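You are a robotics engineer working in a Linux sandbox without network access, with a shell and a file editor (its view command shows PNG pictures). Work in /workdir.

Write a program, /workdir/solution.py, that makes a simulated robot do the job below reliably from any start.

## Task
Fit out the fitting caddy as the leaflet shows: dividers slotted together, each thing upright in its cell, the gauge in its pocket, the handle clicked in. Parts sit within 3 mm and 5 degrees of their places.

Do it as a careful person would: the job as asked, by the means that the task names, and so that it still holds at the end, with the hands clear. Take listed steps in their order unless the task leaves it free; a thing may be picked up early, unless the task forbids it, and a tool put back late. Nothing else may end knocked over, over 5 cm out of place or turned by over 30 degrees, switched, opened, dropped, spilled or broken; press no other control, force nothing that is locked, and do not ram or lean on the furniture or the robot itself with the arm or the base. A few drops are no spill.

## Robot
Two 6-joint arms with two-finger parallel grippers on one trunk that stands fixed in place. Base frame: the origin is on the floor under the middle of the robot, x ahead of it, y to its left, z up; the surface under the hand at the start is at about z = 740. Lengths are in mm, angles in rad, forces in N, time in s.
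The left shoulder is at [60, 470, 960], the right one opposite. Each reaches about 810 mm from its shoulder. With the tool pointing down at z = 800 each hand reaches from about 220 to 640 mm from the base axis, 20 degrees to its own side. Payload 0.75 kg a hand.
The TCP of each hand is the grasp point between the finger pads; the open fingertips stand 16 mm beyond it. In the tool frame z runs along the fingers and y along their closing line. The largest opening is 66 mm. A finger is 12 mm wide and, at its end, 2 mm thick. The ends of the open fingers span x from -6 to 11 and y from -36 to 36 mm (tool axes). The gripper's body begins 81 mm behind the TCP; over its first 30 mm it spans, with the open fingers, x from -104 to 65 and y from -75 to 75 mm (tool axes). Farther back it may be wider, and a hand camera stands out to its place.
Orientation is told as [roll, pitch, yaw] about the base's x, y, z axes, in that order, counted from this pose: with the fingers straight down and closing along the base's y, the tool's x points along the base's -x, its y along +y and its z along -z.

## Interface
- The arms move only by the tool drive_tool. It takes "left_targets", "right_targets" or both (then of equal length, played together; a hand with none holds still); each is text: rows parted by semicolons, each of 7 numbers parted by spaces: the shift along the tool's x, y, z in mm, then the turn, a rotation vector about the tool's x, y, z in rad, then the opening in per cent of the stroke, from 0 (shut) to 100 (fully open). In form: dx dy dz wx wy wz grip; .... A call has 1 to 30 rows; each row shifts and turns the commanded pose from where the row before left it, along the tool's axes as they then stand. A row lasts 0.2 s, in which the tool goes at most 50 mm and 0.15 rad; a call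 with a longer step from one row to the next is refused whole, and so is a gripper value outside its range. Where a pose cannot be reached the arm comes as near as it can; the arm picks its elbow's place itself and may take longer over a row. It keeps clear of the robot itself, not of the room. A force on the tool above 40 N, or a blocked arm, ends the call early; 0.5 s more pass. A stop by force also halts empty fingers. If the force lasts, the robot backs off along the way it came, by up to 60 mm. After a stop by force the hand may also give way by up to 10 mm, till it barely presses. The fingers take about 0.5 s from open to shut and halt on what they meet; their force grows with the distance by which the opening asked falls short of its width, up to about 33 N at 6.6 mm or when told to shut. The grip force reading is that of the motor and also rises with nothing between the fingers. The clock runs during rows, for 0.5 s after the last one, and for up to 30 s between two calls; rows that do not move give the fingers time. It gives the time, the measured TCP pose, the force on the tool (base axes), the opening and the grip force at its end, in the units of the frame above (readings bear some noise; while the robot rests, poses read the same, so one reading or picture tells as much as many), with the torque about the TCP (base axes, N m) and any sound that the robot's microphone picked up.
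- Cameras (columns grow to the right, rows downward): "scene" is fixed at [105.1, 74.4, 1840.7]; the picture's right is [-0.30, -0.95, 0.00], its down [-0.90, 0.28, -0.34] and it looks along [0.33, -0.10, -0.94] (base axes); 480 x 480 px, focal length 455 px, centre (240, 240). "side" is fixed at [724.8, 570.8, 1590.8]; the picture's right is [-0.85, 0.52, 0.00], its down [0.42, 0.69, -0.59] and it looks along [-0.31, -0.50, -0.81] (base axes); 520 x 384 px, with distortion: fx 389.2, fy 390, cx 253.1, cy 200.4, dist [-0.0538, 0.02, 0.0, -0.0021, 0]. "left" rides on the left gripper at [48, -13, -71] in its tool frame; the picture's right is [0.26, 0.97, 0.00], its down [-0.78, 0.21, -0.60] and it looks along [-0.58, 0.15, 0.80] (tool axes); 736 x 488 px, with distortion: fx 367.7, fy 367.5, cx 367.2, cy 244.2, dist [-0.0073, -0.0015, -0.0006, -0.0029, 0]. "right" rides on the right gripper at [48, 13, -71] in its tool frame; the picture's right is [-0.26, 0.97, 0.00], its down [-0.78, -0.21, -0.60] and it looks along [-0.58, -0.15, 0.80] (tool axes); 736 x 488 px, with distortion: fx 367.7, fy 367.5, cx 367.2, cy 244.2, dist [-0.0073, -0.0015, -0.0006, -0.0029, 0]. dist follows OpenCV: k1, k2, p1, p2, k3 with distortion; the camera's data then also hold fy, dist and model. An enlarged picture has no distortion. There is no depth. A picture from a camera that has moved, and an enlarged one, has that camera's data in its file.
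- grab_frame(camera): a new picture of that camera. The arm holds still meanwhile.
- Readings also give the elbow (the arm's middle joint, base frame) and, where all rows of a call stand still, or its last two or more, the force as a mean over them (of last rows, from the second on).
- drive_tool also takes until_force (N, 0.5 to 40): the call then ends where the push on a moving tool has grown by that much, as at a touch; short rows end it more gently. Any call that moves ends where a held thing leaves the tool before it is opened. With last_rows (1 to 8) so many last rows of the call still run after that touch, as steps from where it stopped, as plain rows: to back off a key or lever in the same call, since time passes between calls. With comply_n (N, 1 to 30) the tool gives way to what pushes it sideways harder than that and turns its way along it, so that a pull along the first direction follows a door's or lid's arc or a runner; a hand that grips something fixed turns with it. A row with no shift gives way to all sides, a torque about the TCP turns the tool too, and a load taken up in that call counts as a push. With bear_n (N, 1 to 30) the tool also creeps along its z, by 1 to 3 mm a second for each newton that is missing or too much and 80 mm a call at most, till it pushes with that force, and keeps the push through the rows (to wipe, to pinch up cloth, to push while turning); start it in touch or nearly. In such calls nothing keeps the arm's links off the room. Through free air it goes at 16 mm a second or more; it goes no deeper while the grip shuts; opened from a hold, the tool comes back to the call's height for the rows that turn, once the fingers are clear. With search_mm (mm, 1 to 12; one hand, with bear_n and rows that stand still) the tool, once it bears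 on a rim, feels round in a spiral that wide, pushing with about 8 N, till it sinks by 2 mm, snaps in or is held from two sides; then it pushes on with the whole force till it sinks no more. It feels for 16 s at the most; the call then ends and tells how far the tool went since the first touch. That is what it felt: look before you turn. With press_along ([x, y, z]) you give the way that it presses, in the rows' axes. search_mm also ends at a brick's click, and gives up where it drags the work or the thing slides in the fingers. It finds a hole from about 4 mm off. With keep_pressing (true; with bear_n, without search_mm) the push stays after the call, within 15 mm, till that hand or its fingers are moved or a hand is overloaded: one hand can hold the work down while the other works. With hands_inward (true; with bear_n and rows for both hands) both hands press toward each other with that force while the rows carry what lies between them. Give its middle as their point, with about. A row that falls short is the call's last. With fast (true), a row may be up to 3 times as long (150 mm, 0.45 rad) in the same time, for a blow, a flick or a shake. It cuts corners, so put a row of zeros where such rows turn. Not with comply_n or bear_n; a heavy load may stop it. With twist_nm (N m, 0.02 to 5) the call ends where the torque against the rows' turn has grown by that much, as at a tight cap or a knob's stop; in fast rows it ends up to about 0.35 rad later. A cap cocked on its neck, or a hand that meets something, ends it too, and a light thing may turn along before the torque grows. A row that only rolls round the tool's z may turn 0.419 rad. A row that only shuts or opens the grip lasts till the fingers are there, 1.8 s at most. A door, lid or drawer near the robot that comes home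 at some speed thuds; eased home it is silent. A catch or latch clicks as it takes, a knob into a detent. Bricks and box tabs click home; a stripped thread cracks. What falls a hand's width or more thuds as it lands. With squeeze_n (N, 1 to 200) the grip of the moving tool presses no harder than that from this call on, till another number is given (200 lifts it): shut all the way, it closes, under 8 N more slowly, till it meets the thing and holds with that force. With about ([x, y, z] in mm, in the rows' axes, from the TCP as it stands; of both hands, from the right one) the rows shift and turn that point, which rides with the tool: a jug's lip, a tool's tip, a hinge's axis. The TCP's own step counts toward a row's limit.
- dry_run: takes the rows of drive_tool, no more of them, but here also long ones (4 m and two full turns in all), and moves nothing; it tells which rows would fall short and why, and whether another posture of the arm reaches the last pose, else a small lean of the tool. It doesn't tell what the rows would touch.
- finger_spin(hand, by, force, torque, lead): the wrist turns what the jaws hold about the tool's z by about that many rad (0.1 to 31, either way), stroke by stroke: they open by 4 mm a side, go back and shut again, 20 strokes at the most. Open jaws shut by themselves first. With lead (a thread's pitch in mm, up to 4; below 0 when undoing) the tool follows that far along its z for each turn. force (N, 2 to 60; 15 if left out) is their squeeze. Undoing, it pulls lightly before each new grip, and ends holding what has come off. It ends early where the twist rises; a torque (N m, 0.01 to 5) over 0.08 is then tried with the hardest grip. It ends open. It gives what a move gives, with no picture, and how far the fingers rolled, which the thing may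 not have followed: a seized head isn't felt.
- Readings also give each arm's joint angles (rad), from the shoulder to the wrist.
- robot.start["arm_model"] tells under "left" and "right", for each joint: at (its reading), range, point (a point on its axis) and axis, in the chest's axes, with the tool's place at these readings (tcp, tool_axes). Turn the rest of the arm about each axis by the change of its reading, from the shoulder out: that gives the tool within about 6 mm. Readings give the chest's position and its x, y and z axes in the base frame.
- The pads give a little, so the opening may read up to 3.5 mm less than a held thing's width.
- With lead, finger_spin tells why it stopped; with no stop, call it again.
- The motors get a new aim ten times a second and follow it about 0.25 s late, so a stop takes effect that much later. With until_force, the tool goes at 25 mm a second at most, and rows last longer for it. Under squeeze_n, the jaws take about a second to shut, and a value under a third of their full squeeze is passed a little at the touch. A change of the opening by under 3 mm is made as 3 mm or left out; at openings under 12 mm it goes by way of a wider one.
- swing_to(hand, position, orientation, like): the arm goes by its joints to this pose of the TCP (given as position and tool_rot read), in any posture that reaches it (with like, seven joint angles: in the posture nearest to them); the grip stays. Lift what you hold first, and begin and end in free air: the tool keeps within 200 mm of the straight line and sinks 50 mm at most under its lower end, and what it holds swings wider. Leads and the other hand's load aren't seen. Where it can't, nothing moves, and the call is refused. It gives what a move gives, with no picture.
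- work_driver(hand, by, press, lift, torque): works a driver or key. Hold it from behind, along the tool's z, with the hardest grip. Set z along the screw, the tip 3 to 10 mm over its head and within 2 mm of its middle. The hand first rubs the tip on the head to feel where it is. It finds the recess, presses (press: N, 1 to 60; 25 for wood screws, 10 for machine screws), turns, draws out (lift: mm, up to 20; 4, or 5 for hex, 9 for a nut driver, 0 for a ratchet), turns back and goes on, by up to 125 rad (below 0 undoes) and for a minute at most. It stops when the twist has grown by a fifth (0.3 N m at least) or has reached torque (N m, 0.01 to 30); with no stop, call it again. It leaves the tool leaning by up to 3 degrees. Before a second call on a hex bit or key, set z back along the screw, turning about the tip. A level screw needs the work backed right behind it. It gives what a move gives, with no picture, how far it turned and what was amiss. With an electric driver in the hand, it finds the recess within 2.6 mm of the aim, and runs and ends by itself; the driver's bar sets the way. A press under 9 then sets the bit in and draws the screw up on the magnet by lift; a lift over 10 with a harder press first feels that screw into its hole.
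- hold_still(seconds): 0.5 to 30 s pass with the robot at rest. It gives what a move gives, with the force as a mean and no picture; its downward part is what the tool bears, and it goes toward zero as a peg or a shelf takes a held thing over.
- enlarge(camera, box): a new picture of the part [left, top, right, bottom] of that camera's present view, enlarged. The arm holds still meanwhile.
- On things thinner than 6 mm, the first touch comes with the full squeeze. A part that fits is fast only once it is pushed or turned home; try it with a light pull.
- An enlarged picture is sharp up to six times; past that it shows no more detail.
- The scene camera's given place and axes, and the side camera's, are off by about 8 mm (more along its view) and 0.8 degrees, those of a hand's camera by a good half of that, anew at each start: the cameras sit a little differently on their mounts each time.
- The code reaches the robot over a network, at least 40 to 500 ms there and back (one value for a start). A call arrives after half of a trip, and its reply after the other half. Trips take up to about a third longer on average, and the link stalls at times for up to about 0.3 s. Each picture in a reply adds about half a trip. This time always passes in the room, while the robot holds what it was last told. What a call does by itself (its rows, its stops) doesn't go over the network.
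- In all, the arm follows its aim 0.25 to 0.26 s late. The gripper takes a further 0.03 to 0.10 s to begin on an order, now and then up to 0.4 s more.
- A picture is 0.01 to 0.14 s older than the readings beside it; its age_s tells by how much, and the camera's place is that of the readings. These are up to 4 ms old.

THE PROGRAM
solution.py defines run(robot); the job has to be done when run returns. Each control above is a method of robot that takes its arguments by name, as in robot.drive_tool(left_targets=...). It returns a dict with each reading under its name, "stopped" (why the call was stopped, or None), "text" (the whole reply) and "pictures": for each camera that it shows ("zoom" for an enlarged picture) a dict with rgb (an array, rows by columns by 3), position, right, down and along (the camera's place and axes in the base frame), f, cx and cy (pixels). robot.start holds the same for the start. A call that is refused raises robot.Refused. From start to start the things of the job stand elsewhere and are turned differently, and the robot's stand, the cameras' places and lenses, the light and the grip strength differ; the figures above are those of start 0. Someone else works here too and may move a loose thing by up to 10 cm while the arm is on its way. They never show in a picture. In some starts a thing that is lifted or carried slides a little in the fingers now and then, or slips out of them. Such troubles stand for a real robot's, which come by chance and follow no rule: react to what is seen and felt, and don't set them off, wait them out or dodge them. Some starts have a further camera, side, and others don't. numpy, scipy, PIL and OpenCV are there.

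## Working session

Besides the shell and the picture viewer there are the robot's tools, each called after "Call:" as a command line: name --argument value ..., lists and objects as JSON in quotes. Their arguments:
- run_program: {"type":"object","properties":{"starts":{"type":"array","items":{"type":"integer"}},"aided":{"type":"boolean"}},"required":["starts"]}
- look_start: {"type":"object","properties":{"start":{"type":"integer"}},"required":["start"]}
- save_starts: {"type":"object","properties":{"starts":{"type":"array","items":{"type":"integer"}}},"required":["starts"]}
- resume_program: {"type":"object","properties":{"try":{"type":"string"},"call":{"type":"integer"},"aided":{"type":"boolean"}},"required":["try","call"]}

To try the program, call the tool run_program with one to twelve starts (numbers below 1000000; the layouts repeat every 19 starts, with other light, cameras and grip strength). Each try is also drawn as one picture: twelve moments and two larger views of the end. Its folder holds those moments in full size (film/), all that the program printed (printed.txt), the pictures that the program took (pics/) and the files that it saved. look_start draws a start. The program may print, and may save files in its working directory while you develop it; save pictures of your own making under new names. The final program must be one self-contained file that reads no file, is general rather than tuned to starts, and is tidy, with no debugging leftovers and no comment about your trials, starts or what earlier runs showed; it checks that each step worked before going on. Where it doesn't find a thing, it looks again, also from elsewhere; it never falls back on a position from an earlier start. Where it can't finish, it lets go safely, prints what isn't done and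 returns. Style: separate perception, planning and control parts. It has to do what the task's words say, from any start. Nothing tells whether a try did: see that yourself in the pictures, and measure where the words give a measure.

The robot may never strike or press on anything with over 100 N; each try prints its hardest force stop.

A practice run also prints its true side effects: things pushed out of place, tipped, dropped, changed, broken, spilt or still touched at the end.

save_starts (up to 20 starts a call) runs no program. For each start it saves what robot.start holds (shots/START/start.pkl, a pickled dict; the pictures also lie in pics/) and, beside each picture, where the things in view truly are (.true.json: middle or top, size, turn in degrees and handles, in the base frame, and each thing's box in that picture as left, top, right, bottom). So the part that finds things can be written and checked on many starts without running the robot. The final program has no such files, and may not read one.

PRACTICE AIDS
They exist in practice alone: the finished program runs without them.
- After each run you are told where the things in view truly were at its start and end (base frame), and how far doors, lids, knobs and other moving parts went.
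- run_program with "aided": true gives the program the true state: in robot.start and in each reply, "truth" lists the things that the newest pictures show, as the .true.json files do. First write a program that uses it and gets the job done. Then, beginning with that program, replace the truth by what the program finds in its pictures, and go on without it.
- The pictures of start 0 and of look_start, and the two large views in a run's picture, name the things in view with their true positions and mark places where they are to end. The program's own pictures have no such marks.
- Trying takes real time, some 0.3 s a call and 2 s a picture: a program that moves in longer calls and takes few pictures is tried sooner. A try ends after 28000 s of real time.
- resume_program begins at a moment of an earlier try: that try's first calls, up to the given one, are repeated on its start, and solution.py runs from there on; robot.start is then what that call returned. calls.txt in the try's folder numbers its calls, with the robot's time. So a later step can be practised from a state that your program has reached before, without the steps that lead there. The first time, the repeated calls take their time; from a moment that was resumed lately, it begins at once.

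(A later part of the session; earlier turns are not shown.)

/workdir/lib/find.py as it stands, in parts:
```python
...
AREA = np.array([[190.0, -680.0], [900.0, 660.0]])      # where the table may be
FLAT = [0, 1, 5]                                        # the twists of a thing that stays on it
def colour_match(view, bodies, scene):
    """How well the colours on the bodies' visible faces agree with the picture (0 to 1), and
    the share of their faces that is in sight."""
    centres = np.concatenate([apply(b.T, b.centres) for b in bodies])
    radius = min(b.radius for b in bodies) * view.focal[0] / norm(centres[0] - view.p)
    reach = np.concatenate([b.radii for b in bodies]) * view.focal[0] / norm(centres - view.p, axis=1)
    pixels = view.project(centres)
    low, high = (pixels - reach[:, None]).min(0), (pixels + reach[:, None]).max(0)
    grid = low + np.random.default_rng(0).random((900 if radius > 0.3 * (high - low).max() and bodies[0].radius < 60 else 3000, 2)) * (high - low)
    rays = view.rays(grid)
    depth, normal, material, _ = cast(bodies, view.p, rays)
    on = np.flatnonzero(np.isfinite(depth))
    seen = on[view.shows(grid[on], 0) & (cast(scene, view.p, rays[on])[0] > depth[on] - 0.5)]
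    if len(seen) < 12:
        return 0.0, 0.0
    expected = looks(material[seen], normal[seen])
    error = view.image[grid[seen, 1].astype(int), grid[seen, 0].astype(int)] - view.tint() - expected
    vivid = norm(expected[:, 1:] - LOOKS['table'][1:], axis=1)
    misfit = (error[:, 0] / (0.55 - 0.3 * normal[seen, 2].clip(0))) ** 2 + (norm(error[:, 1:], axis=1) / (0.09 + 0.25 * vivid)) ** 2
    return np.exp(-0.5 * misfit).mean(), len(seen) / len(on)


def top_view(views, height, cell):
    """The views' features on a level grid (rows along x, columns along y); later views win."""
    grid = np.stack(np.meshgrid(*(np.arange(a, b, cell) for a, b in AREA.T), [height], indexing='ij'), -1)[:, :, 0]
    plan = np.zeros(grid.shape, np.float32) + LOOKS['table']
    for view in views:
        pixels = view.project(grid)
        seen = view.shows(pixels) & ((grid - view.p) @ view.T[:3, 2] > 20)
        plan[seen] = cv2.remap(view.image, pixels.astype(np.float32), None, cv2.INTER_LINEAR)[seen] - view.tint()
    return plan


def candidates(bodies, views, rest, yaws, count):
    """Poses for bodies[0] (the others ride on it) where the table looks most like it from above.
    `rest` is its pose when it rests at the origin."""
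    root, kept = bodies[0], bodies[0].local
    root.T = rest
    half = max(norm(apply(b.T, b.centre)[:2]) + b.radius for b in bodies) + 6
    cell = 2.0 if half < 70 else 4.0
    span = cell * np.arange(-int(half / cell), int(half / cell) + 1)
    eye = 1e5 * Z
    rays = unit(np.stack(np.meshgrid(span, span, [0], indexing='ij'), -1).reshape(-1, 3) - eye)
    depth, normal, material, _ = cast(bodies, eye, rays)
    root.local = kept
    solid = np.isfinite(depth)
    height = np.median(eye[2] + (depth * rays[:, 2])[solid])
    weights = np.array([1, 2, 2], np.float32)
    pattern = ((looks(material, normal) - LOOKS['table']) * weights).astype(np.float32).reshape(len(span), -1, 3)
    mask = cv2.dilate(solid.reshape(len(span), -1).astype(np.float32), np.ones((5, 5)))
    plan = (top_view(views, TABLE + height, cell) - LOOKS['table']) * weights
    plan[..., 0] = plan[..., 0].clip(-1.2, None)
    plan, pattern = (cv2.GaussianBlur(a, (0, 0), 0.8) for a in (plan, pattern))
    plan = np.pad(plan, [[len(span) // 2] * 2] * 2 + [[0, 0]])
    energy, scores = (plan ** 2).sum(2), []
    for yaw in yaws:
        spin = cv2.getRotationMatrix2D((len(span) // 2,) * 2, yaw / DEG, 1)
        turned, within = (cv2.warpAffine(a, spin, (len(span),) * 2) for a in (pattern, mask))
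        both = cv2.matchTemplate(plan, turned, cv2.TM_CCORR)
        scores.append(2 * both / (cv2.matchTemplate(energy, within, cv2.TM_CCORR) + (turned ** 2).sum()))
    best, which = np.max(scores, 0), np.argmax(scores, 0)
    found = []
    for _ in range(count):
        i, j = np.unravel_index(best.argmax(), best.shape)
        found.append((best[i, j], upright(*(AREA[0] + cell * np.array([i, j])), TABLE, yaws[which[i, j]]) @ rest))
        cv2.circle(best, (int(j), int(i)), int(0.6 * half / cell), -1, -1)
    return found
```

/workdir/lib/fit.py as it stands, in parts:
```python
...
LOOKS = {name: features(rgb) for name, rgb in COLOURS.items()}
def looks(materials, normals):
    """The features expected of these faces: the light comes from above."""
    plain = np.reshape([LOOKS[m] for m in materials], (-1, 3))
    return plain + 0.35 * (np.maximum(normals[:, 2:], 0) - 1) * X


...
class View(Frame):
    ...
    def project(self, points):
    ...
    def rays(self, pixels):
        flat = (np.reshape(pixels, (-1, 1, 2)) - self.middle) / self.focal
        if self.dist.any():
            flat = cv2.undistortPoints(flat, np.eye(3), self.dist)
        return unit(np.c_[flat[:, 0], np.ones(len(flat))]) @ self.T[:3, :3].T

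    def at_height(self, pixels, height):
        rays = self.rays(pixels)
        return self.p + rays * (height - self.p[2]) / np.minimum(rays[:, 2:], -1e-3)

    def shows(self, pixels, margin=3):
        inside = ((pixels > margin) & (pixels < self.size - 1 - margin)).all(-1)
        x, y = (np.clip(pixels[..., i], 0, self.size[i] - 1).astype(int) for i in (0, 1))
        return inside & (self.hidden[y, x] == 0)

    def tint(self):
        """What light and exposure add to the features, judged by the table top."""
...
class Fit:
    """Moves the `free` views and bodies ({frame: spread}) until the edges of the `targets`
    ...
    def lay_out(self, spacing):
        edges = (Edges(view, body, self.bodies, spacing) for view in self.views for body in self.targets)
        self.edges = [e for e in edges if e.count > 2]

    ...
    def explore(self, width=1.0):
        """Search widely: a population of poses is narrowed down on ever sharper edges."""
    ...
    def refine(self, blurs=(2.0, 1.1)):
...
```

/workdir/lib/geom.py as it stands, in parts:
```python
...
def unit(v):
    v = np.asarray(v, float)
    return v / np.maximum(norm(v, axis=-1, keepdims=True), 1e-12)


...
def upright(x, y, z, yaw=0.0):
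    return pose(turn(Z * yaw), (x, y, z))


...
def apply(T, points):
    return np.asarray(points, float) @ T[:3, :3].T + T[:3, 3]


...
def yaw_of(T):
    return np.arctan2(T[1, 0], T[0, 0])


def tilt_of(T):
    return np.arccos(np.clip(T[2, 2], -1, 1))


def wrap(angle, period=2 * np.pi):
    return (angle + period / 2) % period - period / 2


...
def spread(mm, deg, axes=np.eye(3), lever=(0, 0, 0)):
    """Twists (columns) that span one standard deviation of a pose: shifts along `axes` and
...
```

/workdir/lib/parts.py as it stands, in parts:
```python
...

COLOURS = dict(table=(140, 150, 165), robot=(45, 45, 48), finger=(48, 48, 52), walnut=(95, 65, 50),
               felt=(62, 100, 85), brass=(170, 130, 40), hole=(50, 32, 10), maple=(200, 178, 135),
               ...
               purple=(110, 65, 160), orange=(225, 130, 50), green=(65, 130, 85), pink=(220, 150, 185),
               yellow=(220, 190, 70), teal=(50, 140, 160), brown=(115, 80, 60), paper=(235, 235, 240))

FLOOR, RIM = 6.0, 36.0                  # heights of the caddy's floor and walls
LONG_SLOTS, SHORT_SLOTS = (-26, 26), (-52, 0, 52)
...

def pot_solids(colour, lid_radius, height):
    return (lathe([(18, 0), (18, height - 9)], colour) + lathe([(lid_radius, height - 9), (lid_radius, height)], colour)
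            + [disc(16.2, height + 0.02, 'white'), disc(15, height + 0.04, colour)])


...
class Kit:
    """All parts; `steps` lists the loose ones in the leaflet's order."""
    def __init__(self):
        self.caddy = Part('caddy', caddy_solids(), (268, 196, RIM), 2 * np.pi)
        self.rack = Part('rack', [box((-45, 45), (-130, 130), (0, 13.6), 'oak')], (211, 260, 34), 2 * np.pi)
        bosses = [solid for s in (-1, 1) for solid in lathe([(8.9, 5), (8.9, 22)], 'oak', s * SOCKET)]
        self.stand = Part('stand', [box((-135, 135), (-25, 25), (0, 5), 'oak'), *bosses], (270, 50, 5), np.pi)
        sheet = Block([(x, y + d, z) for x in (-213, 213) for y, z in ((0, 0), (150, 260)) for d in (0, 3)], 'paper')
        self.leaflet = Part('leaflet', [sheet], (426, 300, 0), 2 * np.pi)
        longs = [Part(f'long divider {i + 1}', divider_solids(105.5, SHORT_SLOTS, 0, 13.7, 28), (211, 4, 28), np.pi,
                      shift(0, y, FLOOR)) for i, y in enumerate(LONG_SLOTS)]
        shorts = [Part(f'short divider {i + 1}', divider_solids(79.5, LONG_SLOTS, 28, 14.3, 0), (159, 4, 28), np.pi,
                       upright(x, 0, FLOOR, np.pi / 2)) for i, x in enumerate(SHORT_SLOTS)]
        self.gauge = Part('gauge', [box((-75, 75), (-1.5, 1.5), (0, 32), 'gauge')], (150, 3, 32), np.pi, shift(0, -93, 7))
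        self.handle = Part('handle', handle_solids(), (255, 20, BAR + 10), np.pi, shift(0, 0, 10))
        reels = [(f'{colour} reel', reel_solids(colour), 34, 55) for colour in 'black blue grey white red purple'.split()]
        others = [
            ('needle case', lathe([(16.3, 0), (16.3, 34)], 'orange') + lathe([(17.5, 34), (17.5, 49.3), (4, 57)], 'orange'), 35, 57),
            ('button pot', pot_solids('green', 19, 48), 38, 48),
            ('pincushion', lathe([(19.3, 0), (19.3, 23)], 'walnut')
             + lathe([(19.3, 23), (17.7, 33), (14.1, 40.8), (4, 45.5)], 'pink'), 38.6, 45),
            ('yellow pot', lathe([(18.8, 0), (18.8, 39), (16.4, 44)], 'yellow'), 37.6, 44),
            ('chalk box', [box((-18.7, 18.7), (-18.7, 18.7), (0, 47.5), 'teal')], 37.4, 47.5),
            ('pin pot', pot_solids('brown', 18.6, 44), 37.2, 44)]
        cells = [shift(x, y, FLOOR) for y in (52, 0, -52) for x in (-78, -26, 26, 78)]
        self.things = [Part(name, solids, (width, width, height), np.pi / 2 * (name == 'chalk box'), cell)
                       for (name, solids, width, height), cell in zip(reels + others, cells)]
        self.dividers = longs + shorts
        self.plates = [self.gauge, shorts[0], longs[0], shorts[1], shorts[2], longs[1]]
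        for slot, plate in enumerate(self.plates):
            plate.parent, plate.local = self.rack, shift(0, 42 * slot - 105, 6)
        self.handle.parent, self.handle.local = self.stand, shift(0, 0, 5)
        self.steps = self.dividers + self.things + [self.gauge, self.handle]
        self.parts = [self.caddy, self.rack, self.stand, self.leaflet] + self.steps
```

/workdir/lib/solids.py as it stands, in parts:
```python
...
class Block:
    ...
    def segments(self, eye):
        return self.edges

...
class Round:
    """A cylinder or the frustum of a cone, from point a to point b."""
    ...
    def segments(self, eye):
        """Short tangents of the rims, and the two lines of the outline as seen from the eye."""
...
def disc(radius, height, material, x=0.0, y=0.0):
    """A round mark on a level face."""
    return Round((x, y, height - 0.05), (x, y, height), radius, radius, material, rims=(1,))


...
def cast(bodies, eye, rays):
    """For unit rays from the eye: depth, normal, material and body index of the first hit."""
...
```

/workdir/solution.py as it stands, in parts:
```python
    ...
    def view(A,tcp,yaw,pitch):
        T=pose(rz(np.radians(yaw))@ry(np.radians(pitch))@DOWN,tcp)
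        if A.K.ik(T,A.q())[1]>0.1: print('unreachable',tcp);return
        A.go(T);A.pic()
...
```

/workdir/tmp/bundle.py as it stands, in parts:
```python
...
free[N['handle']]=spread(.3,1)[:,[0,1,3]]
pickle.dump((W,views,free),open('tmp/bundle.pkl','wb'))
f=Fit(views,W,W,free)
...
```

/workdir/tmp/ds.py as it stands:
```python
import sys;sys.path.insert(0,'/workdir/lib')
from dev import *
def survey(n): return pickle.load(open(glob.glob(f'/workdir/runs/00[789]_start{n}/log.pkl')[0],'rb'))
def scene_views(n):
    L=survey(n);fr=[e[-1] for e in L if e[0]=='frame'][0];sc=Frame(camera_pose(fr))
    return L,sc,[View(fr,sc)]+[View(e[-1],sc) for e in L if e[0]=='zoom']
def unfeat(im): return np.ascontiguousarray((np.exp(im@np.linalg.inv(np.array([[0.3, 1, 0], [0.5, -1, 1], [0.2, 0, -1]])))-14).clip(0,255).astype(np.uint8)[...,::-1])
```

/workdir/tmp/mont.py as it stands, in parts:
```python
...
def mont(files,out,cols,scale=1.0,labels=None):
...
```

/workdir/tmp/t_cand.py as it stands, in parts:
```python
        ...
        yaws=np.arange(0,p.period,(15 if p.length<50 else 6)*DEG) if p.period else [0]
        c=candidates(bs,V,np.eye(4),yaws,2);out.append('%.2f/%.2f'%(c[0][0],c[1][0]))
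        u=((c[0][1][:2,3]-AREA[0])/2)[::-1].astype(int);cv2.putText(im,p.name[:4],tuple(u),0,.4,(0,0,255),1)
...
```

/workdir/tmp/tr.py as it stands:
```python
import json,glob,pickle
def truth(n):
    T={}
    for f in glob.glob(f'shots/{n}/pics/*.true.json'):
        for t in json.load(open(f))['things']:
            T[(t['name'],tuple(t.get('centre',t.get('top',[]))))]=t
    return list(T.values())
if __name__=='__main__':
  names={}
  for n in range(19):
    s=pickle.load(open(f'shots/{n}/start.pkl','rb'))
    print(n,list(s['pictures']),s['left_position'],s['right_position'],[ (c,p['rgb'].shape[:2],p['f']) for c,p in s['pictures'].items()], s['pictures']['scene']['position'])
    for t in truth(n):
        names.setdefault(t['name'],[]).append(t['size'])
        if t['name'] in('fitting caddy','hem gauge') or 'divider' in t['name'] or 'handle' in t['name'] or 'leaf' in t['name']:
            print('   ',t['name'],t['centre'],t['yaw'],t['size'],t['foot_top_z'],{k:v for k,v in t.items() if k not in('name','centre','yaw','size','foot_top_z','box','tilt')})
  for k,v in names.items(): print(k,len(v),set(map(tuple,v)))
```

View /workdir/tmp/a.png

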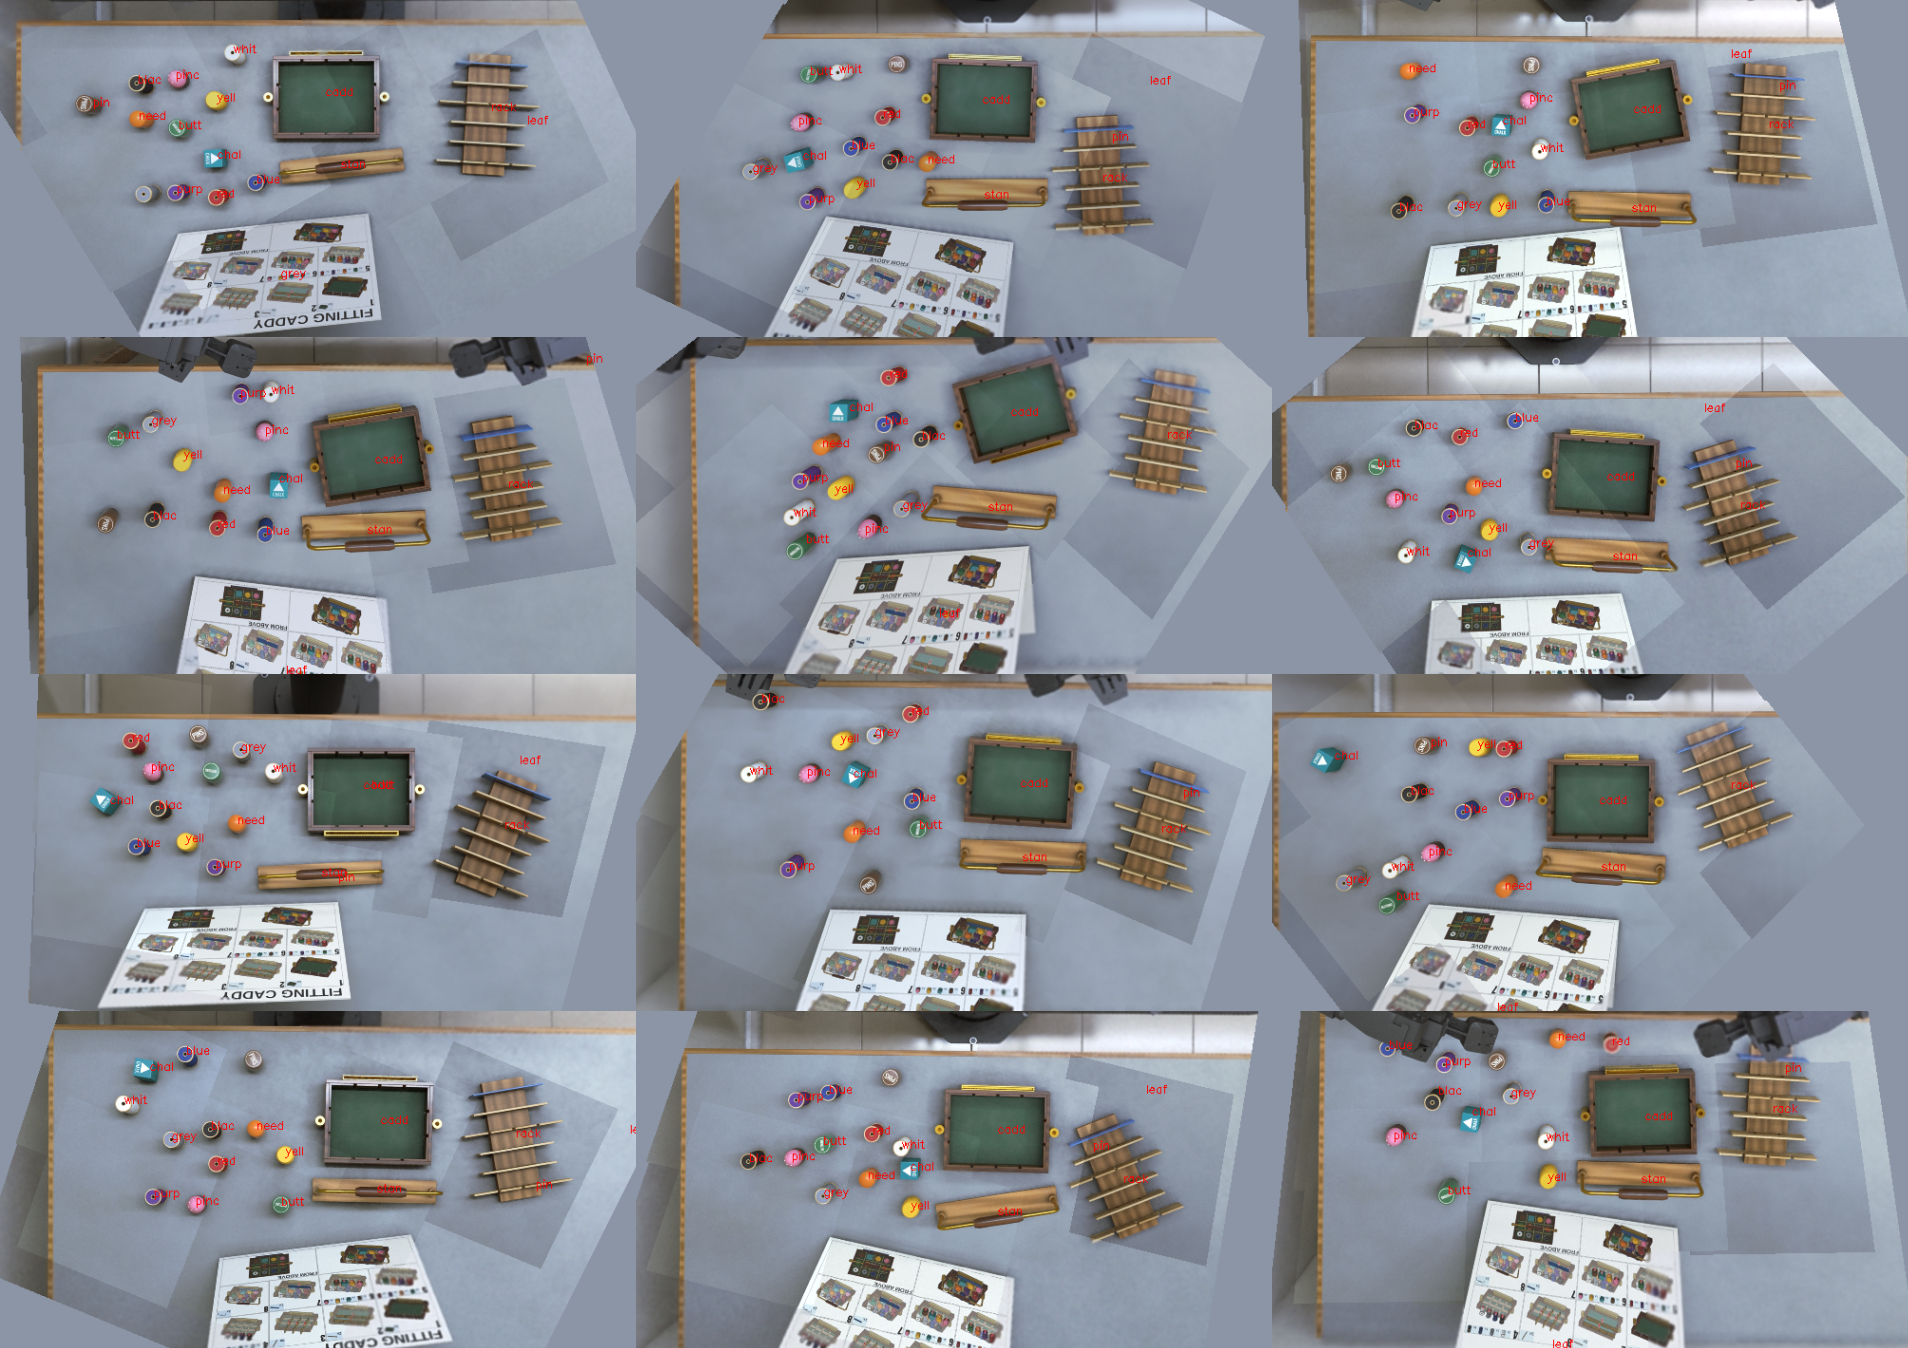

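```bash
cd /workdir && python - <<'E'
s=open('lib/parts.py').read()
a=s.index("        sheet = Block");b=s.index("        longs = [")
s=s[:a]+s[b:]
s=s.replace("self.stand, self.leaflet]","self.stand]").replace(", paper=(235, 235, 240))",")")
open('lib/parts.py','w').write(s)
s=open('lib/find.py').read()
s=s.replace('''    radius = min(b.radius for b in bodies) * view.focal[0] / norm(centres[0] - view.p)
''','').replace("(900 if radius > 0.3 * (high - low).max() and bodies[0].radius < 60 else 3000, 2)","(900 if bodies[0].radius < 60 else 4000, 2)")
s=s.replace("def top_view(views, height, cell):","def top_view(views, height, cell, known=()):")
s=s.replace('''    return plan


def cand''','''    for body in known:
        corners = apply(body.T, np.concatenate([s.segments(1e4 * X)[:, 0] for s in body.solids]))
        outline = views[0].at_height(views[0].project(corners), height)[:, :2]
        hull = cv2.convexHull(((outline - AREA[0]) / cell)[:, ::-1].round().astype(np.int32))
        cv2.fillConvexPoly(plan, hull, LOOKS['table'].tolist())
    return plan


def cand''')
s=s.replace("def candidates(bodies, views, rest, yaws, count):","def candidates(bodies, views, known, rest, count):")
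s=s.replace("top_view(views, TABLE + height, cell)","top_view(views, TABLE + height, cell, known)")
s=s.replace("np.ones((5, 5)))","cv2.getStructuringElement(cv2.MORPH_ELLIPSE, (9, 9)))").replace("for b in bodies) + 6","for b in bodies) + 8")
s=s.replace("    for yaw in yaws:\n","    period = root.period if tilt_of(rest) < 0.1 else 2 * np.pi\n    yaws = np.arange(0, max(period, 0.01), 4.5 * cell / half)\n    for yaw in yaws:\n")
s+='''

def sharpest(views, point, count=1):
    """The views that show the point largest and well inside their frames."""
    def worth(view):
        pixel, scale = view.project(point), view.focal[0] / norm(point - view.p)
        return scale * view.shows(pixel) * np.clip(np.minimum(pixel, view.size - pixel).min() / (40 * scale), 0, 1) ** 2
    return sorted(views, key=worth, reverse=True)[:count]


def credit(fit, bodies):
    """How sure it is (0 to 1) that the fitted bodies are where they now stand."""
    support = np.array([fit.support(body) for body in bodies])
    colour, sight = np.array([colour_match(view, bodies, fit.bodies) for view in fit.views]).T
    if support[:, 1].sum() < 8 or sight.max() < 0.2:
        return 0.0
    return np.sqrt(np.average(support[:, 0], weights=support[:, 1]) * np.average(colour, weights=sight))


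def search(bodies, views, known, rests=(np.eye(4),), count=4):
    """Put bodies[0] where it fits the views best, and tell the credit of that."""
    root, trials = bodies[0], [(0.0, bodies[0].T)]
    for rest in rests:
        starts = [T for score, T in candidates(bodies, views, known, rest, count) if score > 0.4]
        if root.period > np.pi:
            starts = [T @ upright(0, 0, 0, half_turn) for T in starts[:2] for half_turn in (0, np.pi)]
        for T in starts:
            root.T = T
            chosen = sharpest(views, apply(T, root.centre), 1 + (root.radius > 60))
            freedom = spread(4 + root.radius / 30, 8 if root.radius < 60 else 2.5)[:, FLAT]
            fit = Fit(chosen, bodies, bodies + known, {root: freedom}).explore().refine()
            trials.append((credit(fit, bodies), root.T))
    best, root.T = max(trials, key=lambda trial: trial[0])
    search.trials = sorted([t[0] for t in trials])[::-1]
    return best
'''
open('lib/find.py','w').write(s)
E
cat > tmp/t_find.py <<'E'
import sys;sys.path.insert(0,'tmp')
from ds import *
from tr import truth
out={}
for n in eval(sys.argv[1]):
    K=Kit();L,sc,V=scene_views(n);t=time.time();known=[];o=[]
    for p in [K.caddy,K.rack,K.stand]+K.things:
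        bs=[p]+[b for b in K.steps if b.parent is p]
        c=search(bs,V,known);o.append('%.2f/%.2f'%(c,(search.trials+[0])[1]));known+=bs
    T=truth(n%19);P=np.array([t['centre'][:2] for t in T]);mine=[apply(b.T,(0,-5,0) if b is K.caddy else (0,0,0))[:2] for b in [K.caddy]+K.plates+K.things[:9]]
    D=np.array([m-P[norm(P-m,axis=1).argmin()] for m in mine]);
    print(n,' '.join(o).replace('0.','.'),round(time.time()-t,1),np.median(D,0).round(),abs(D-np.median(D,0)).max().round(),round(wrap(yaw_of(K.caddy.T)-T[0]['yaw']*DEG)/DEG,1) if T[0]['name']=='fitting caddy' else '')
    out[n]={b.name:b.T for b in K.parts}
pickle.dump(out,open('tmp/found%s.pkl'%sys.argv[2],'wb'))
E
export OMP_NUM_THREADS=1 OPENBLAS_NUM_THREADS=1; python tmp/t_find.py "range(19,28)" a > tmp/o1 & python tmp/t_find.py "range(28,38)" b; wait; cat tmp/o1
```

```text
28 .33/.30 .46/.40 .57/.27 .53/.17 .58/.30 .61/.21 .57/.22 .59/.13 .56/.06 .66/.35 .38/.15 .70/.00 .71/.06 .56/.31 .15/.15 7.3 [-1. -1.] 4.0 -0.6
29 .42/.36 .56/.43 .59/.31 .59/.23 .60/.27 .63/.22 .52/.33 .58/.11 .55/.10 .61/.39 .36/.10 .68/.24 .75/.11 .59/.26 .16/.16 7.3 [ 8. 23.] 8.0 -0.6
30 .49/.42 .60/.50 .64/.28 .35/.26 .38/.30 .63/.38 .61/.34 .27/.12 .56/.05 .59/.40 .41/.12 .71/.18 .77/.12 .65/.27 .42/.20 7.1 [-8. -7.] 144.0 -0.7
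31 .34/.29 .40/.33 .46/.23 .61/.12 .55/.30 .65/.37 .56/.30 .55/.08 .60/.08 .65/.34 .15/.12 .70/.21 .66/.08 .57/.20 .21/.16 7.2 [ 7. 11.] 3.0 -0.1
32 .49/.41 .56/.46 .73/.26 .21/.15 .65/.31 .61/.20 .59/.31 .61/.10 .58/.07 .68/.37 .38/.11 .74/.16 .72/.10 .55/.22 .21/.16 7.3 [ 7. -1.] 9.0 0.2
33 .49/.42 .56/.47 .68/.27 .50/.28 .60/.29 .62/.37 .58/.36 .59/.11 .57/.06 .68/.24 .41/.10 .71/.16 .81/.11 .63/.17 .18/.16 7.4 [-1. 11.] 10.0 -0.1
34 .52/.44 .63/.49 .70/.21 .23/.13 .67/.30 .64/.20 .54/.35 .62/.09 .57/.07 .67/.35 .40/.11 .74/.00 .73/.12 .63/.20 .00/.00 7.5 [-9.  2.] 12.0 1.1
35 .36/.31 .37/.32 .48/.39 .18/.11 .59/.31 .59/.34 .59/.32 .56/.09 .54/.06 .58/.34 .17/.12 .70/.00 .66/.06 .15/.14 .14/.13 7.8 [18. -7.] 16.0 -0.3
36 .48/.40 .53/.41 .66/.34 .64/.24 .69/.31 .66/.20 .61/.29 .68/.17 .63/.17 .78/.40 .41/.14 .78/.15 .81/.13 .36/.22 .23/.17 7.4 [-12.  -3.] 11.0 -0.2
37 .39/.35 .46/.39 .61/.28 .12/.11 .51/.29 .62/.18 .53/.31 .60/.12 .54/.06 .68/.32 .37/.10 .64/.00 .71/.06 .32/.00 .19/.14 7.0 [14.  1.] 75.0 -1.1
19 .35/.30 .41/.36 .59/.24 .19/.12 .59/.28 .66/.24 .54/.29 .62/.08 .59/.06 .65/.24 .36/.12 .72/.00 .72/.22 .38/.36 .19/.18 7.5 [ 8. 17.] 20.0 0.3
20 .39/.36 .53/.41 .66/.31 .21/.12 .64/.30 .70/.26 .61/.29 .62/.10 .63/.16 .58/.39 .39/.11 .74/.26 .79/.30 .66/.26 .13/.12 7.5 [-6.  5.] 13.0 0.1
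21 .46/.40 .59/.49 .65/.23 .60/.22 .64/.30 .65/.25 .57/.30 .58/.11 .58/.08 .65/.41 .39/.12 .70/.00 .77/.10 .59/.20 .22/.14 7.2 [ 6. 17.] 5.0 -0.6
22 .53/.47 .63/.46 .71/.17 .62/.20 .66/.23 .65/.37 .56/.35 .66/.16 .53/.06 .66/.23 .42/.13 .72/.13 .81/.80 .69/.44 .27/.23 7.0 [-3. 25.] 3.0 0.1
23 .54/.46 .62/.49 .71/.31 .34/.23 .68/.30 .70/.41 .63/.30 .65/.17 .66/.15 .74/.37 .46/.14 .77/.18 .81/.23 .65/.25 .19/.17 7.1 [-11.  -3.] 143.0 0.6
24 .44/.38 .57/.44 .69/.25 .53/.15 .60/.29 .63/.37 .63/.33 .57/.11 .55/.05 .62/.40 .39/.12 .68/.18 .74/.12 .36/.27 .51/.16 7.6 [-2. 12.] 5.0 0.1
25 .36/.29 .47/.39 .64/.23 .19/.10 .63/.33 .56/.22 .53/.34 .61/.14 .55/.05 .64/.38 .24/.13 .70/.00 .70/.05 .59/.19 .13/.11 7.5 [-1. -2.] 10.0 -0.0
26 .49/.41 .59/.47 .68/.28 .28/.21 .64/.33 .63/.18 .53/.30 .58/.10 .62/.18 .71/.21 .39/.11 .71/.15 .78/.12 .66/.20 .23/.21 7.7 [ 3. -5.] 212.0 -0.9
27 .53/.46 .54/.46 .70/.22 .63/.21 .65/.27 .71/.40 .61/.31 .61/.09 .57/.07 .71/.26 .43/.12 .76/.07 .80/.12 .68/.17 .21/.17 7.6 [10. 28.] 3.0 0.2
```

```bash
cd /workdir && cat > tmp/colours.py <<'E'
import sys;sys.path.insert(0,'tmp')
from ds import *
import collections
F={**pickle.load(open('tmp/founda.pkl','rb')),**pickle.load(open('tmp/foundb.pkl','rb'))}
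S=collections.defaultdict(list)
def gather(v,W,tag,ok):
    px=np.stack(np.meshgrid(np.arange(3,v.size[0]-3,2),np.arange(3,v.size[1]-3,2)),-1).reshape(-1,2);px=px[v.shows(px)]
    d,n,m,o=cast(W,v.p,v.rays(px));f=v.image[px[:,1],px[:,0]]-v.tint()
    for i,b in enumerate(W):
        if not ok(b): continue
        for mat in set(m[o==i]):
            for side,sel in(('top',n[:,2]>.7),('side',abs(n[:,2])<.3)):
                k=(o==i)&(m==mat)&sel
                if k.sum()>15: S[mat,side,tag].append(np.median(f[k],0))
for n in F:
    K=Kit();L,sc,V=scene_views(n)
    for b in K.parts: b.T=F[n][b.name]
    for v in V[1:]:
        f=Fit([v],K.parts,K.parts,{});f.lay_out(7);[e.search(5) for e in f.edges]
        gather(v,K.parts,'scene',lambda b:f.support(b)[0]>.3)
W,views,free=pickle.load(open('tmp/bundle.pkl','rb'))
for v in views[4:]:
    v.added=None;gather(v,W,'hand',lambda b:True)
for mat in COLOURS:
    o=''
    for side in('top','side'):
        for tag in('scene','hand'):
            a=np.array(S[mat,side,tag])
            o+=' | %-17s %-14s'%((' '.join('%5.2f'%x for x in np.median(a,0)-LOOKS[mat]),' '.join('%4.2f'%x for x in a.std(0))) if len(a) else('',''))
    a=S[mat,'top','scene']
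    print('%-7s'%mat,o.replace('0.','.'),unfeat(np.median(a,0)[None])[0][::-1] if a else '')
E
python tmp/colours.py
```

```text
table    |                                  |                                  |                                  |                                  
robot    |                                  |                                  |                                  |                                  
finger   |                                  |                                  |                                  |                                  
walnut   |  .13 -.11 -.05 .07 .03 .04 |  .12 -.08 -.06 .17 .06 .09 | -.24 -.19  .03 .19 .09 .11 | -.27 -.07 -.06 .22 .05 .09 [99 77 64]
felt     | -.06  .18 -.01 .16 .03 .02 | -.03  .19 -.09 .31 .05 .04 |                                  |                                  [67 87 74]
brass    | -.06 -.06 -.22 .17 .04 .14 | -.10 -.01 -.29 .15 .03 .20 | -.35 -.03 -.43 .16 .06 .14 | -.40 -.01 -.14 .10 .04 .16 [145 118  48]
hole     |  .51  .04  .51 .24 .10 .31 | -.30 -.05 -.29 .58 .11 .14 |                                  |                                  [108  70  12]
maple    |  .04 -.03 -.07 .11 .03 .05 |  .07 -.04 -.13 .11 .02 .04 | -.62  .03  .01 .16 .02 .05 | -.16  .01 -.04 .14 .02 .04 [199 184 151]
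oak      |  .02 -.06 -.10 .12 .02 .07 | -.07 -.04 -.06 .20 .03 .06 | -.44 -.08 -.15 .24 .05 .09 | -.48 -.04 -.09 .33 .03 .05 [157 124  85]
gauge    |  .03  .21  .03 .07 .04 .05 |  .07  .09  .06 .10 .03 .01 | -.33  .42  .17 .22 .09 .13 | -.39  .29  .06 .25 .19 .14 [ 92 125 192]
beige    | -.05 -.05 -.14 .13 .04 .04 | -.20 -.01 -.12 .23 .08 .07 | -.41 -.03 -.11 .12 .03 .05 | -.40 -.02 -.08 .14 .03 .07 [191 178 157]
black    |  .20 -.02  .08 .05 .01 .01 |  .17 -.01  .03 .07 .01 .02 | -.15  .01  .09 .06 .03 .06 | -.01 -.02  .03 .07 .01 .01 [58 57 57]
blue     |  .02  .03  .03 .04 .01 .03 |  .26  .15  .22 .01 .08 .10 | -.37  .07  .17 .12 .06 .10 | -.45  .07  .09 .15 .04 .09 [ 63  82 158]
grey     |  .08 -.05 -.05 .04 .01 .02 |  .08 -.03 -.00 .02 .02 .03 | -.36 -.00  .04 .10 .03 .07 | -.45 -.00 -.03 .08 .01 .04 [146 157 182]
white    | -.03 -.07  .02 .11 .06 .05 | -.22  .01  .02 .16 .09 .04 | -.22 -.05 -.05 .17 .03 .03 | -.21 -.03 -.05 .10 .01 .01 [208 220 212]
red      |  .12 -.24  .06 .04 .03 .02 | -.02 -.24  .07 .13 .05 .03 | -.26 -.32  .11 .13 .09 .05 | -.11 -.18  .01 .10 .10 .01 [174  64  69]
purple   |  .04 -.19  .14 .04 .01 .03 | -.10 -.18  .13 .00 .00 .00 | -.32 -.16  .26 .06 .02 .07 | -.22 -.14  .04 .01 .00 .01 [102  75 158]
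orange   | -.03 -.01 -.09 .05 .04 .03 |  .07 -.15 -.16 .08 .07 .15 | -.24 -.14 -.42 .10 .07 .13 | -.34 -.05 -.18 .26 .06 .09 [212 123  52]
green    |  .08  .27 -.18 .08 .03 .04 |  .24  .34 -.26 .12 .06 .04 | -.08  .41 -.27 .13 .05 .05 | -.34  .22 -.15 .15 .10 .05 [ 85 124  99]
pink     | -.00  .04 -.03 .04 .05 .02 |  .05 -.14  .06 .12 .07 .04 | -.31  .03  .02 .12 .03 .05 | -.10 -.08  .04 .33 .07 .01 [223 146 186]
yellow   |  .06 -.01  .05 .05 .03 .13 |  .04 -.04 -.19 .11 .02 .27 | -.30  .06 -.01 .09 .02 .12 | -.34  .03 -.16 .24 .04 .07 [234 205  72]
teal     |  .08  .18  .00 .09 .07 .01 |  .17  .35  .02 .11 .14 .03 | -.30  .32  .09 .15 .13 .03 | -.21  .29 -.01 .24 .09 .06 [ 65 144 164]
brown    |  .11 -.15 -.09 .07 .02 .03 |  .31 -.18 -.17 .17 .05 .06 |  .03 -.25 -.16 .09 .01 .02 | -.36 -.08 -.04 .10 .02 .03 [113  93  78]
```

```bash
cd /workdir && python - <<'E'
s=open('lib/parts.py').read()
a=s.index("COLOURS =");b=s.index("FLOOR, RIM")
s=s[:a]+'''COLOURS = dict(table=(140, 150, 165), robot=(45, 45, 48), finger=(48, 48, 52), walnut=(100, 76, 63),
               felt=(62, 95, 80), brass=(150, 120, 42), hole=(55, 36, 12), maple=(201, 184, 148),
               oak=(158, 122, 82), gauge=(76, 125, 198), beige=(197, 178, 147), black=(55, 54, 55),
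               blue=(60, 80, 158), grey=(146, 153, 174), white=(210, 216, 212), red=(174, 60, 66),
               purple=(102, 72, 155), orange=(214, 124, 50), green=(72, 122, 88), pink=(223, 148, 186),
               yellow=(230, 201, 70), teal=(58, 143, 163), brown=(114, 90, 74), print=(150, 160, 155))

'''+s[b:]
s=s.replace("disc(15, height + 0.04, colour)])","disc(15, height + 0.04, colour), printing(8, height)])")
s=s.replace("def pot_solids",'''def printing(radius, height):
    """The patch of a lid that bears lettering, and so has no one colour."""
    return Round((0, 0, height), (0, 0, height + 0.1), radius, radius, 'print', drawn=False)


def pot_solids''').replace("(0, 47.5), 'teal')]","(0, 47.5), 'teal'), printing(13, 47.5)]")
open('lib/parts.py','w').write(s)
s=open('lib/find.py').read()
s=s.replace("on = np.flatnonzero(np.isfinite(depth))","on = np.flatnonzero(np.isfinite(depth) & (material != 'print'))")
a=s.index("        both = cv2.matchT");b=s.index("    best, which")
s=s[:a]+'''        both, own = cv2.matchTemplate(plan, turned, cv2.TM_CCORR), (turned ** 2).sum()
        total = cv2.matchTemplate(energy, within, cv2.TM_CCORR) + own
        means = np.stack([cv2.matchTemplate(layer, within, cv2.TM_CCORR) for layer in cv2.split(plan)], -1) / within.sum()
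        mean = turned.sum((0, 1)) / within.sum()
        contrast = (both - within.sum() * means @ mean) / (total - within.sum() * ((means ** 2).sum(2) + mean @ mean))
        scores.append(both / total + contrast)
'''+s[b:]
s=s.replace("rests=(np.eye(4),), count=4","rests=(np.eye(4),), count=5")
open('lib/find.py','w').write(s)
E
export OMP_NUM_THREADS=1 OPENBLAS_NUM_THREADS=1; python tmp/t_find.py "range(19,28)" a > tmp/o1 & python tmp/t_find.py "range(28,38)" b; wait; cat tmp/o1
```

```text
28 .39/.35 .53/.47 .61/.31 .68/.17 .61/.32 .66/.42 .57/.33 .67/.16 .68/.08 .66/.32 .52/.00 .76/.00 .72/.00 .70/.00 .27/.25 8.8 [-1. -1.] 4.0 -0.6
29 .48/.41 .59/.45 .59/.31 .70/.23 .64/.29 .68/.21 .52/.32 .67/.13 .64/.07 .62/.35 .49/.00 .74/.00 .78/.00 .69/.00 .52/.30 8.6 [ 8. 23.] 8.0 -0.6
30 .56/.47 .64/.53 .66/.33 .32/.26 .41/.33 .68/.41 .62/.34 .37/.15 .66/.06 .58/.23 .55/.16 .77/.00 .80/.10 .74/.00 .56/.28 8.7 [-8. -7.] 46.0 -0.7
31 .39/.33 .47/.39 .52/.29 .24/.17 .58/.32 .68/.40 .58/.32 .63/.11 .69/.09 .66/.32 .24/.00 .75/.00 .64/.00 .72/.00 .26/.25 8.8 [ 8. 11.] 14.0 -0.1
32 .56/.47 .61/.50 .73/.35 .27/.15 .68/.33 .68/.39 .60/.30 .68/.13 .68/.05 .68/.33 .51/.00 .75/.00 .74/.00 .67/.00 .61/.28 8.9 [ 7. -1.] 9.0 0.2
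33 .54/.48 .58/.49 .70/.45 .67/.38 .63/.31 .67/.37 .59/.36 .66/.13 .67/.07 .70/.23 .55/.00 .78/.00 .83/.00 .71/.00 .56/.28 8.6 [-1. 11.] 10.0 -0.1
34 .59/.51 .65/.51 .71/.24 .27/.22 .70/.32 .70/.37 .55/.34 .70/.11 .68/.07 .67/.32 .53/.13 .80/.00 .76/.00 .73/.00 .53/.24 8.8 [-9.  2.] 12.0 1.1
35 .42/.36 .42/.37 .51/.48 .17/.16 .62/.33 .64/.34 .60/.50 .63/.30 .64/.07 .59/.31 .26/.00 .76/.00 .66/.00 .51/.00 .19/.15 8.8 [ 17. -10.] 94.0 -0.4
36 .53/.45 .54/.43 .67/.29 .73/.34 .71/.32 .69/.43 .61/.31 .71/.17 .72/.19 .79/.36 .55/.18 .84/.00 .84/.13 .74/.00 .59/.25 9.1 [-12.  -3.] 11.0 -0.2
37 .46/.41 .51/.43 .65/.31 .18/.17 .54/.32 .67/.17 .53/.33 .68/.15 .66/.08 .68/.29 .51/.00 .70/.00 .73/.00 .46/.00 .54/.26 8.7 [14.  1.] 75.0 -1.1
19 .41/.36 .48/.42 .64/.28 .20/.16 .63/.31 .69/.40 .57/.32 .69/.11 .68/.00 .66/.23 .49/.00 .77/.00 .71/.00 .77/.00 .23/.22 8.9 [ 8. 17.] 20.0 0.3
20 .45/.42 .57/.45 .68/.32 .23/.21 .67/.32 .74/.47 .64/.32 .70/.14 .71/.18 .59/.36 .52/.10 .79/.20 .79/.30 .78/.00 .49/.28 8.8 [-6.  5.] 13.0 0.1
21 .53/.47 .64/.53 .66/.53 .71/.24 .68/.32 .69/.35 .57/.31 .67/.14 .69/.07 .65/.37 .53/.12 .75/.00 .79/.00 .72/.00 .52/.35 8.7 [ 6. 17.] 5.0 -0.6
22 .60/.52 .65/.48 .73/.41 .22/.20 .69/.26 .71/.41 .58/.33 .71/.17 .63/.00 .67/.21 .55/.00 .77/.00 .82/.09 .80/.00 .62/.32 8.7 [-3. 25.] 20.0 0.1
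23 .61/.51 .67/.53 .74/.33 .42/.28 .71/.32 .73/.42 .62/.30 .71/.17 .73/.17 .75/.33 .59/.15 .81/.00 .84/.16 .79/.00 .27/.20 8.9 [-11.  -3.] 142.0 0.6
24 .51/.44 .59/.47 .70/.30 .68/.24 .63/.32 .68/.40 .64/.34 .66/.13 .66/.07 .62/.36 .52/.12 .74/.00 .76/.00 .74/.00 .64/.22 8.7 [-2. 12.] 4.0 0.1
25 .41/.33 .52/.44 .68/.27 .19/.17 .66/.36 .61/.32 .55/.36 .68/.32 .66/.06 .65/.35 .35/.00 .76/.00 .71/.00 .72/.00 .22/.16 8.8 [-1. -3.] 62.0 -0.0
26 .56/.48 .62/.51 .70/.31 .22/.17 .67/.34 .69/.40 .53/.32 .68/.13 .72/.21 .71/.20 .52/.00 .78/.00 .81/.00 .74/.00 .61/.35 9.0 [ 3. -5.] 15.0 -0.9
27 .61/.53 .59/.51 .70/.23 .74/.25 .67/.30 .71/.41 .60/.33 .68/.15 .66/.06 .72/.24 .59/.15 .82/.00 .82/.00 .79/.13 .65/.27 9.1 [10. 28.] 3.0 0.2
```

```bash
cd /workdir && cat > tmp/t_dbg.py <<'E'
import sys;sys.path.insert(0,'tmp')
from ds import *
F={**pickle.load(open('tmp/founda.pkl','rb')),**pickle.load(open('tmp/foundb.pkl','rb'))}
ims=[]
for n,name in eval(sys.argv[1]):
    K=Kit();L,sc,V=scene_views(n)
    for b in K.parts: b.T=F[n][b.name]
    p=[b for b in K.parts if b.name==name][0];known=[K.caddy,K.rack,K.stand,K.handle]+K.plates
    im=unfeat(top_view(V,740+p.height,2.,known))
    for i,(s,T) in enumerate(candidates([p],V,known,np.eye(4),6)):
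        u=((T[:2,3]-AREA[0])/2)[::-1].astype(int);cv2.circle(im,tuple(u),10,(0,0,255));cv2.putText(im,'%.2f'%s,tuple(u+[10,0]),0,.4,(0,0,255),1)
    cv2.putText(im,'%d %s'%(n,name),(400,340),0,.6,(0,0,255),2);ims.append(im)
mont(ims,'tmp/a.png',3,.95)
E
python tmp/t_dbg.py "[(19,'black reel'),(35,'black reel'),(23,'black reel'),(35,'button pot'),(35,'pin pot'),(23,'pin pot')]"
```

```text
(no output)
```

View /workdir/tmp/a.png

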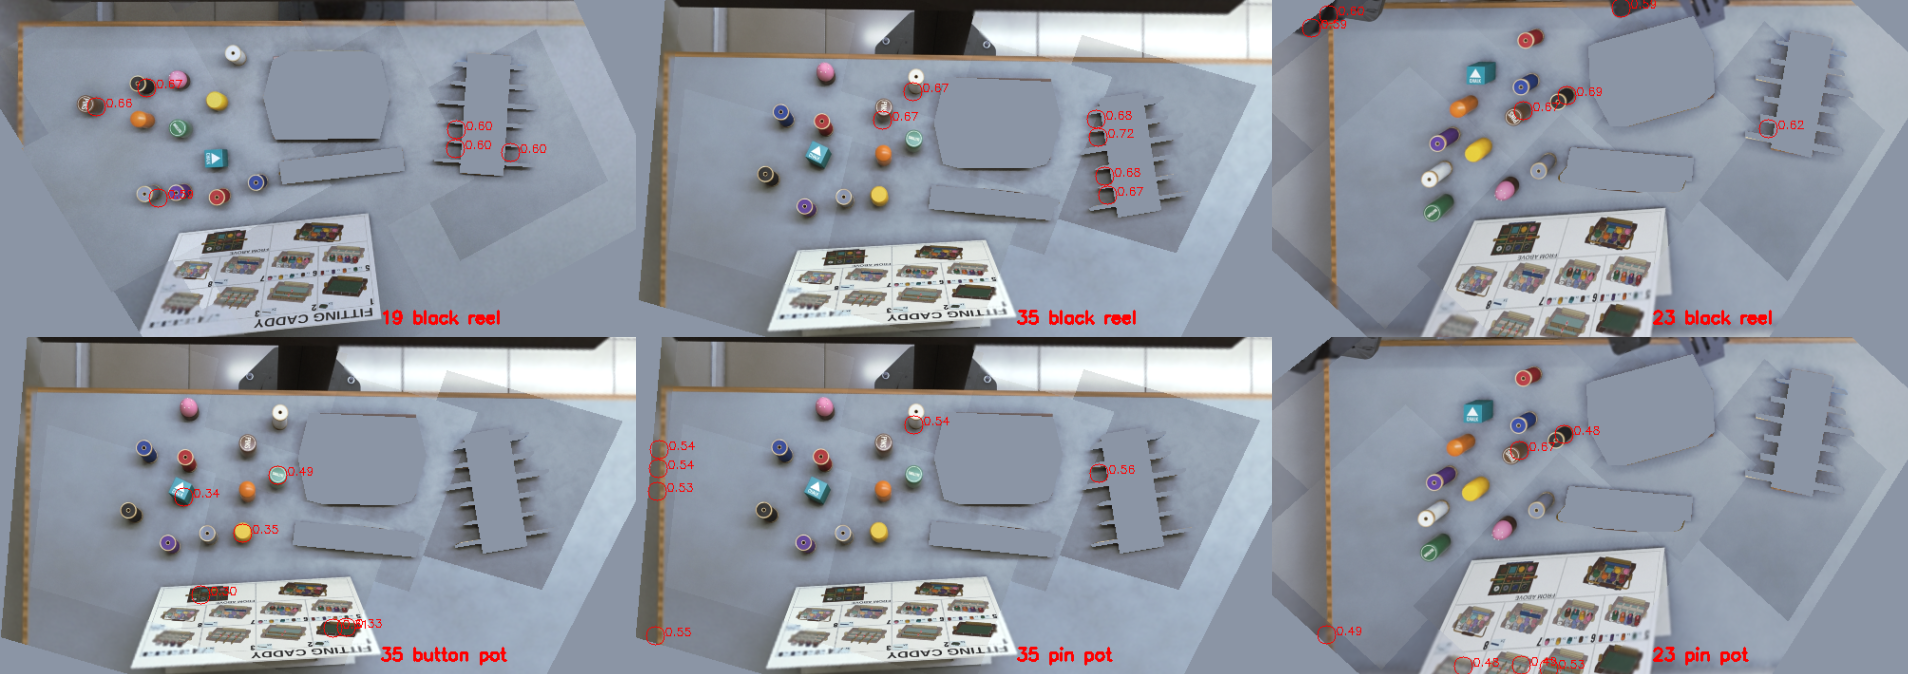

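```bash
cd /workdir && python - <<'E'
import sys;sys.path.insert(0,'tmp')
from ds import *
K=Kit();L,sc,V=scene_views(35);ims=[]
for name,u in(('black reel',(130,174)),('button pot',(278,138)),('pin pot',(248,106))):
    p=[b for b in K.parts if b.name==name][0];xy=AREA[0]+np.array(u[::-1])/.95*2
    for cell in(2.,1.):
        im=unfeat(top_view(V,740+p.height,cell));i,j=((xy-AREA[0])/cell).astype(int);h=int(32/cell)
        ims.append(cv2.resize(im[i-h:i+h,j-h:j+h],(256,256),interpolation=cv2.INTER_NEAREST))
    span=np.arange(-16,16)*2.;eye=1e5*Z;rays=unit(np.stack(np.meshgrid(span,span,[0],indexing='ij'),-1).reshape(-1,3)-eye)
    d,n,m,_=cast([p],eye,rays);ims.append(cv2.resize(unfeat(looks(m,n).reshape(32,32,3)),(256,256),interpolation=cv2.INTER_NEAREST))
mont(ims,'tmp/a.png',9,.7)
E
```

```text
(no output)
```

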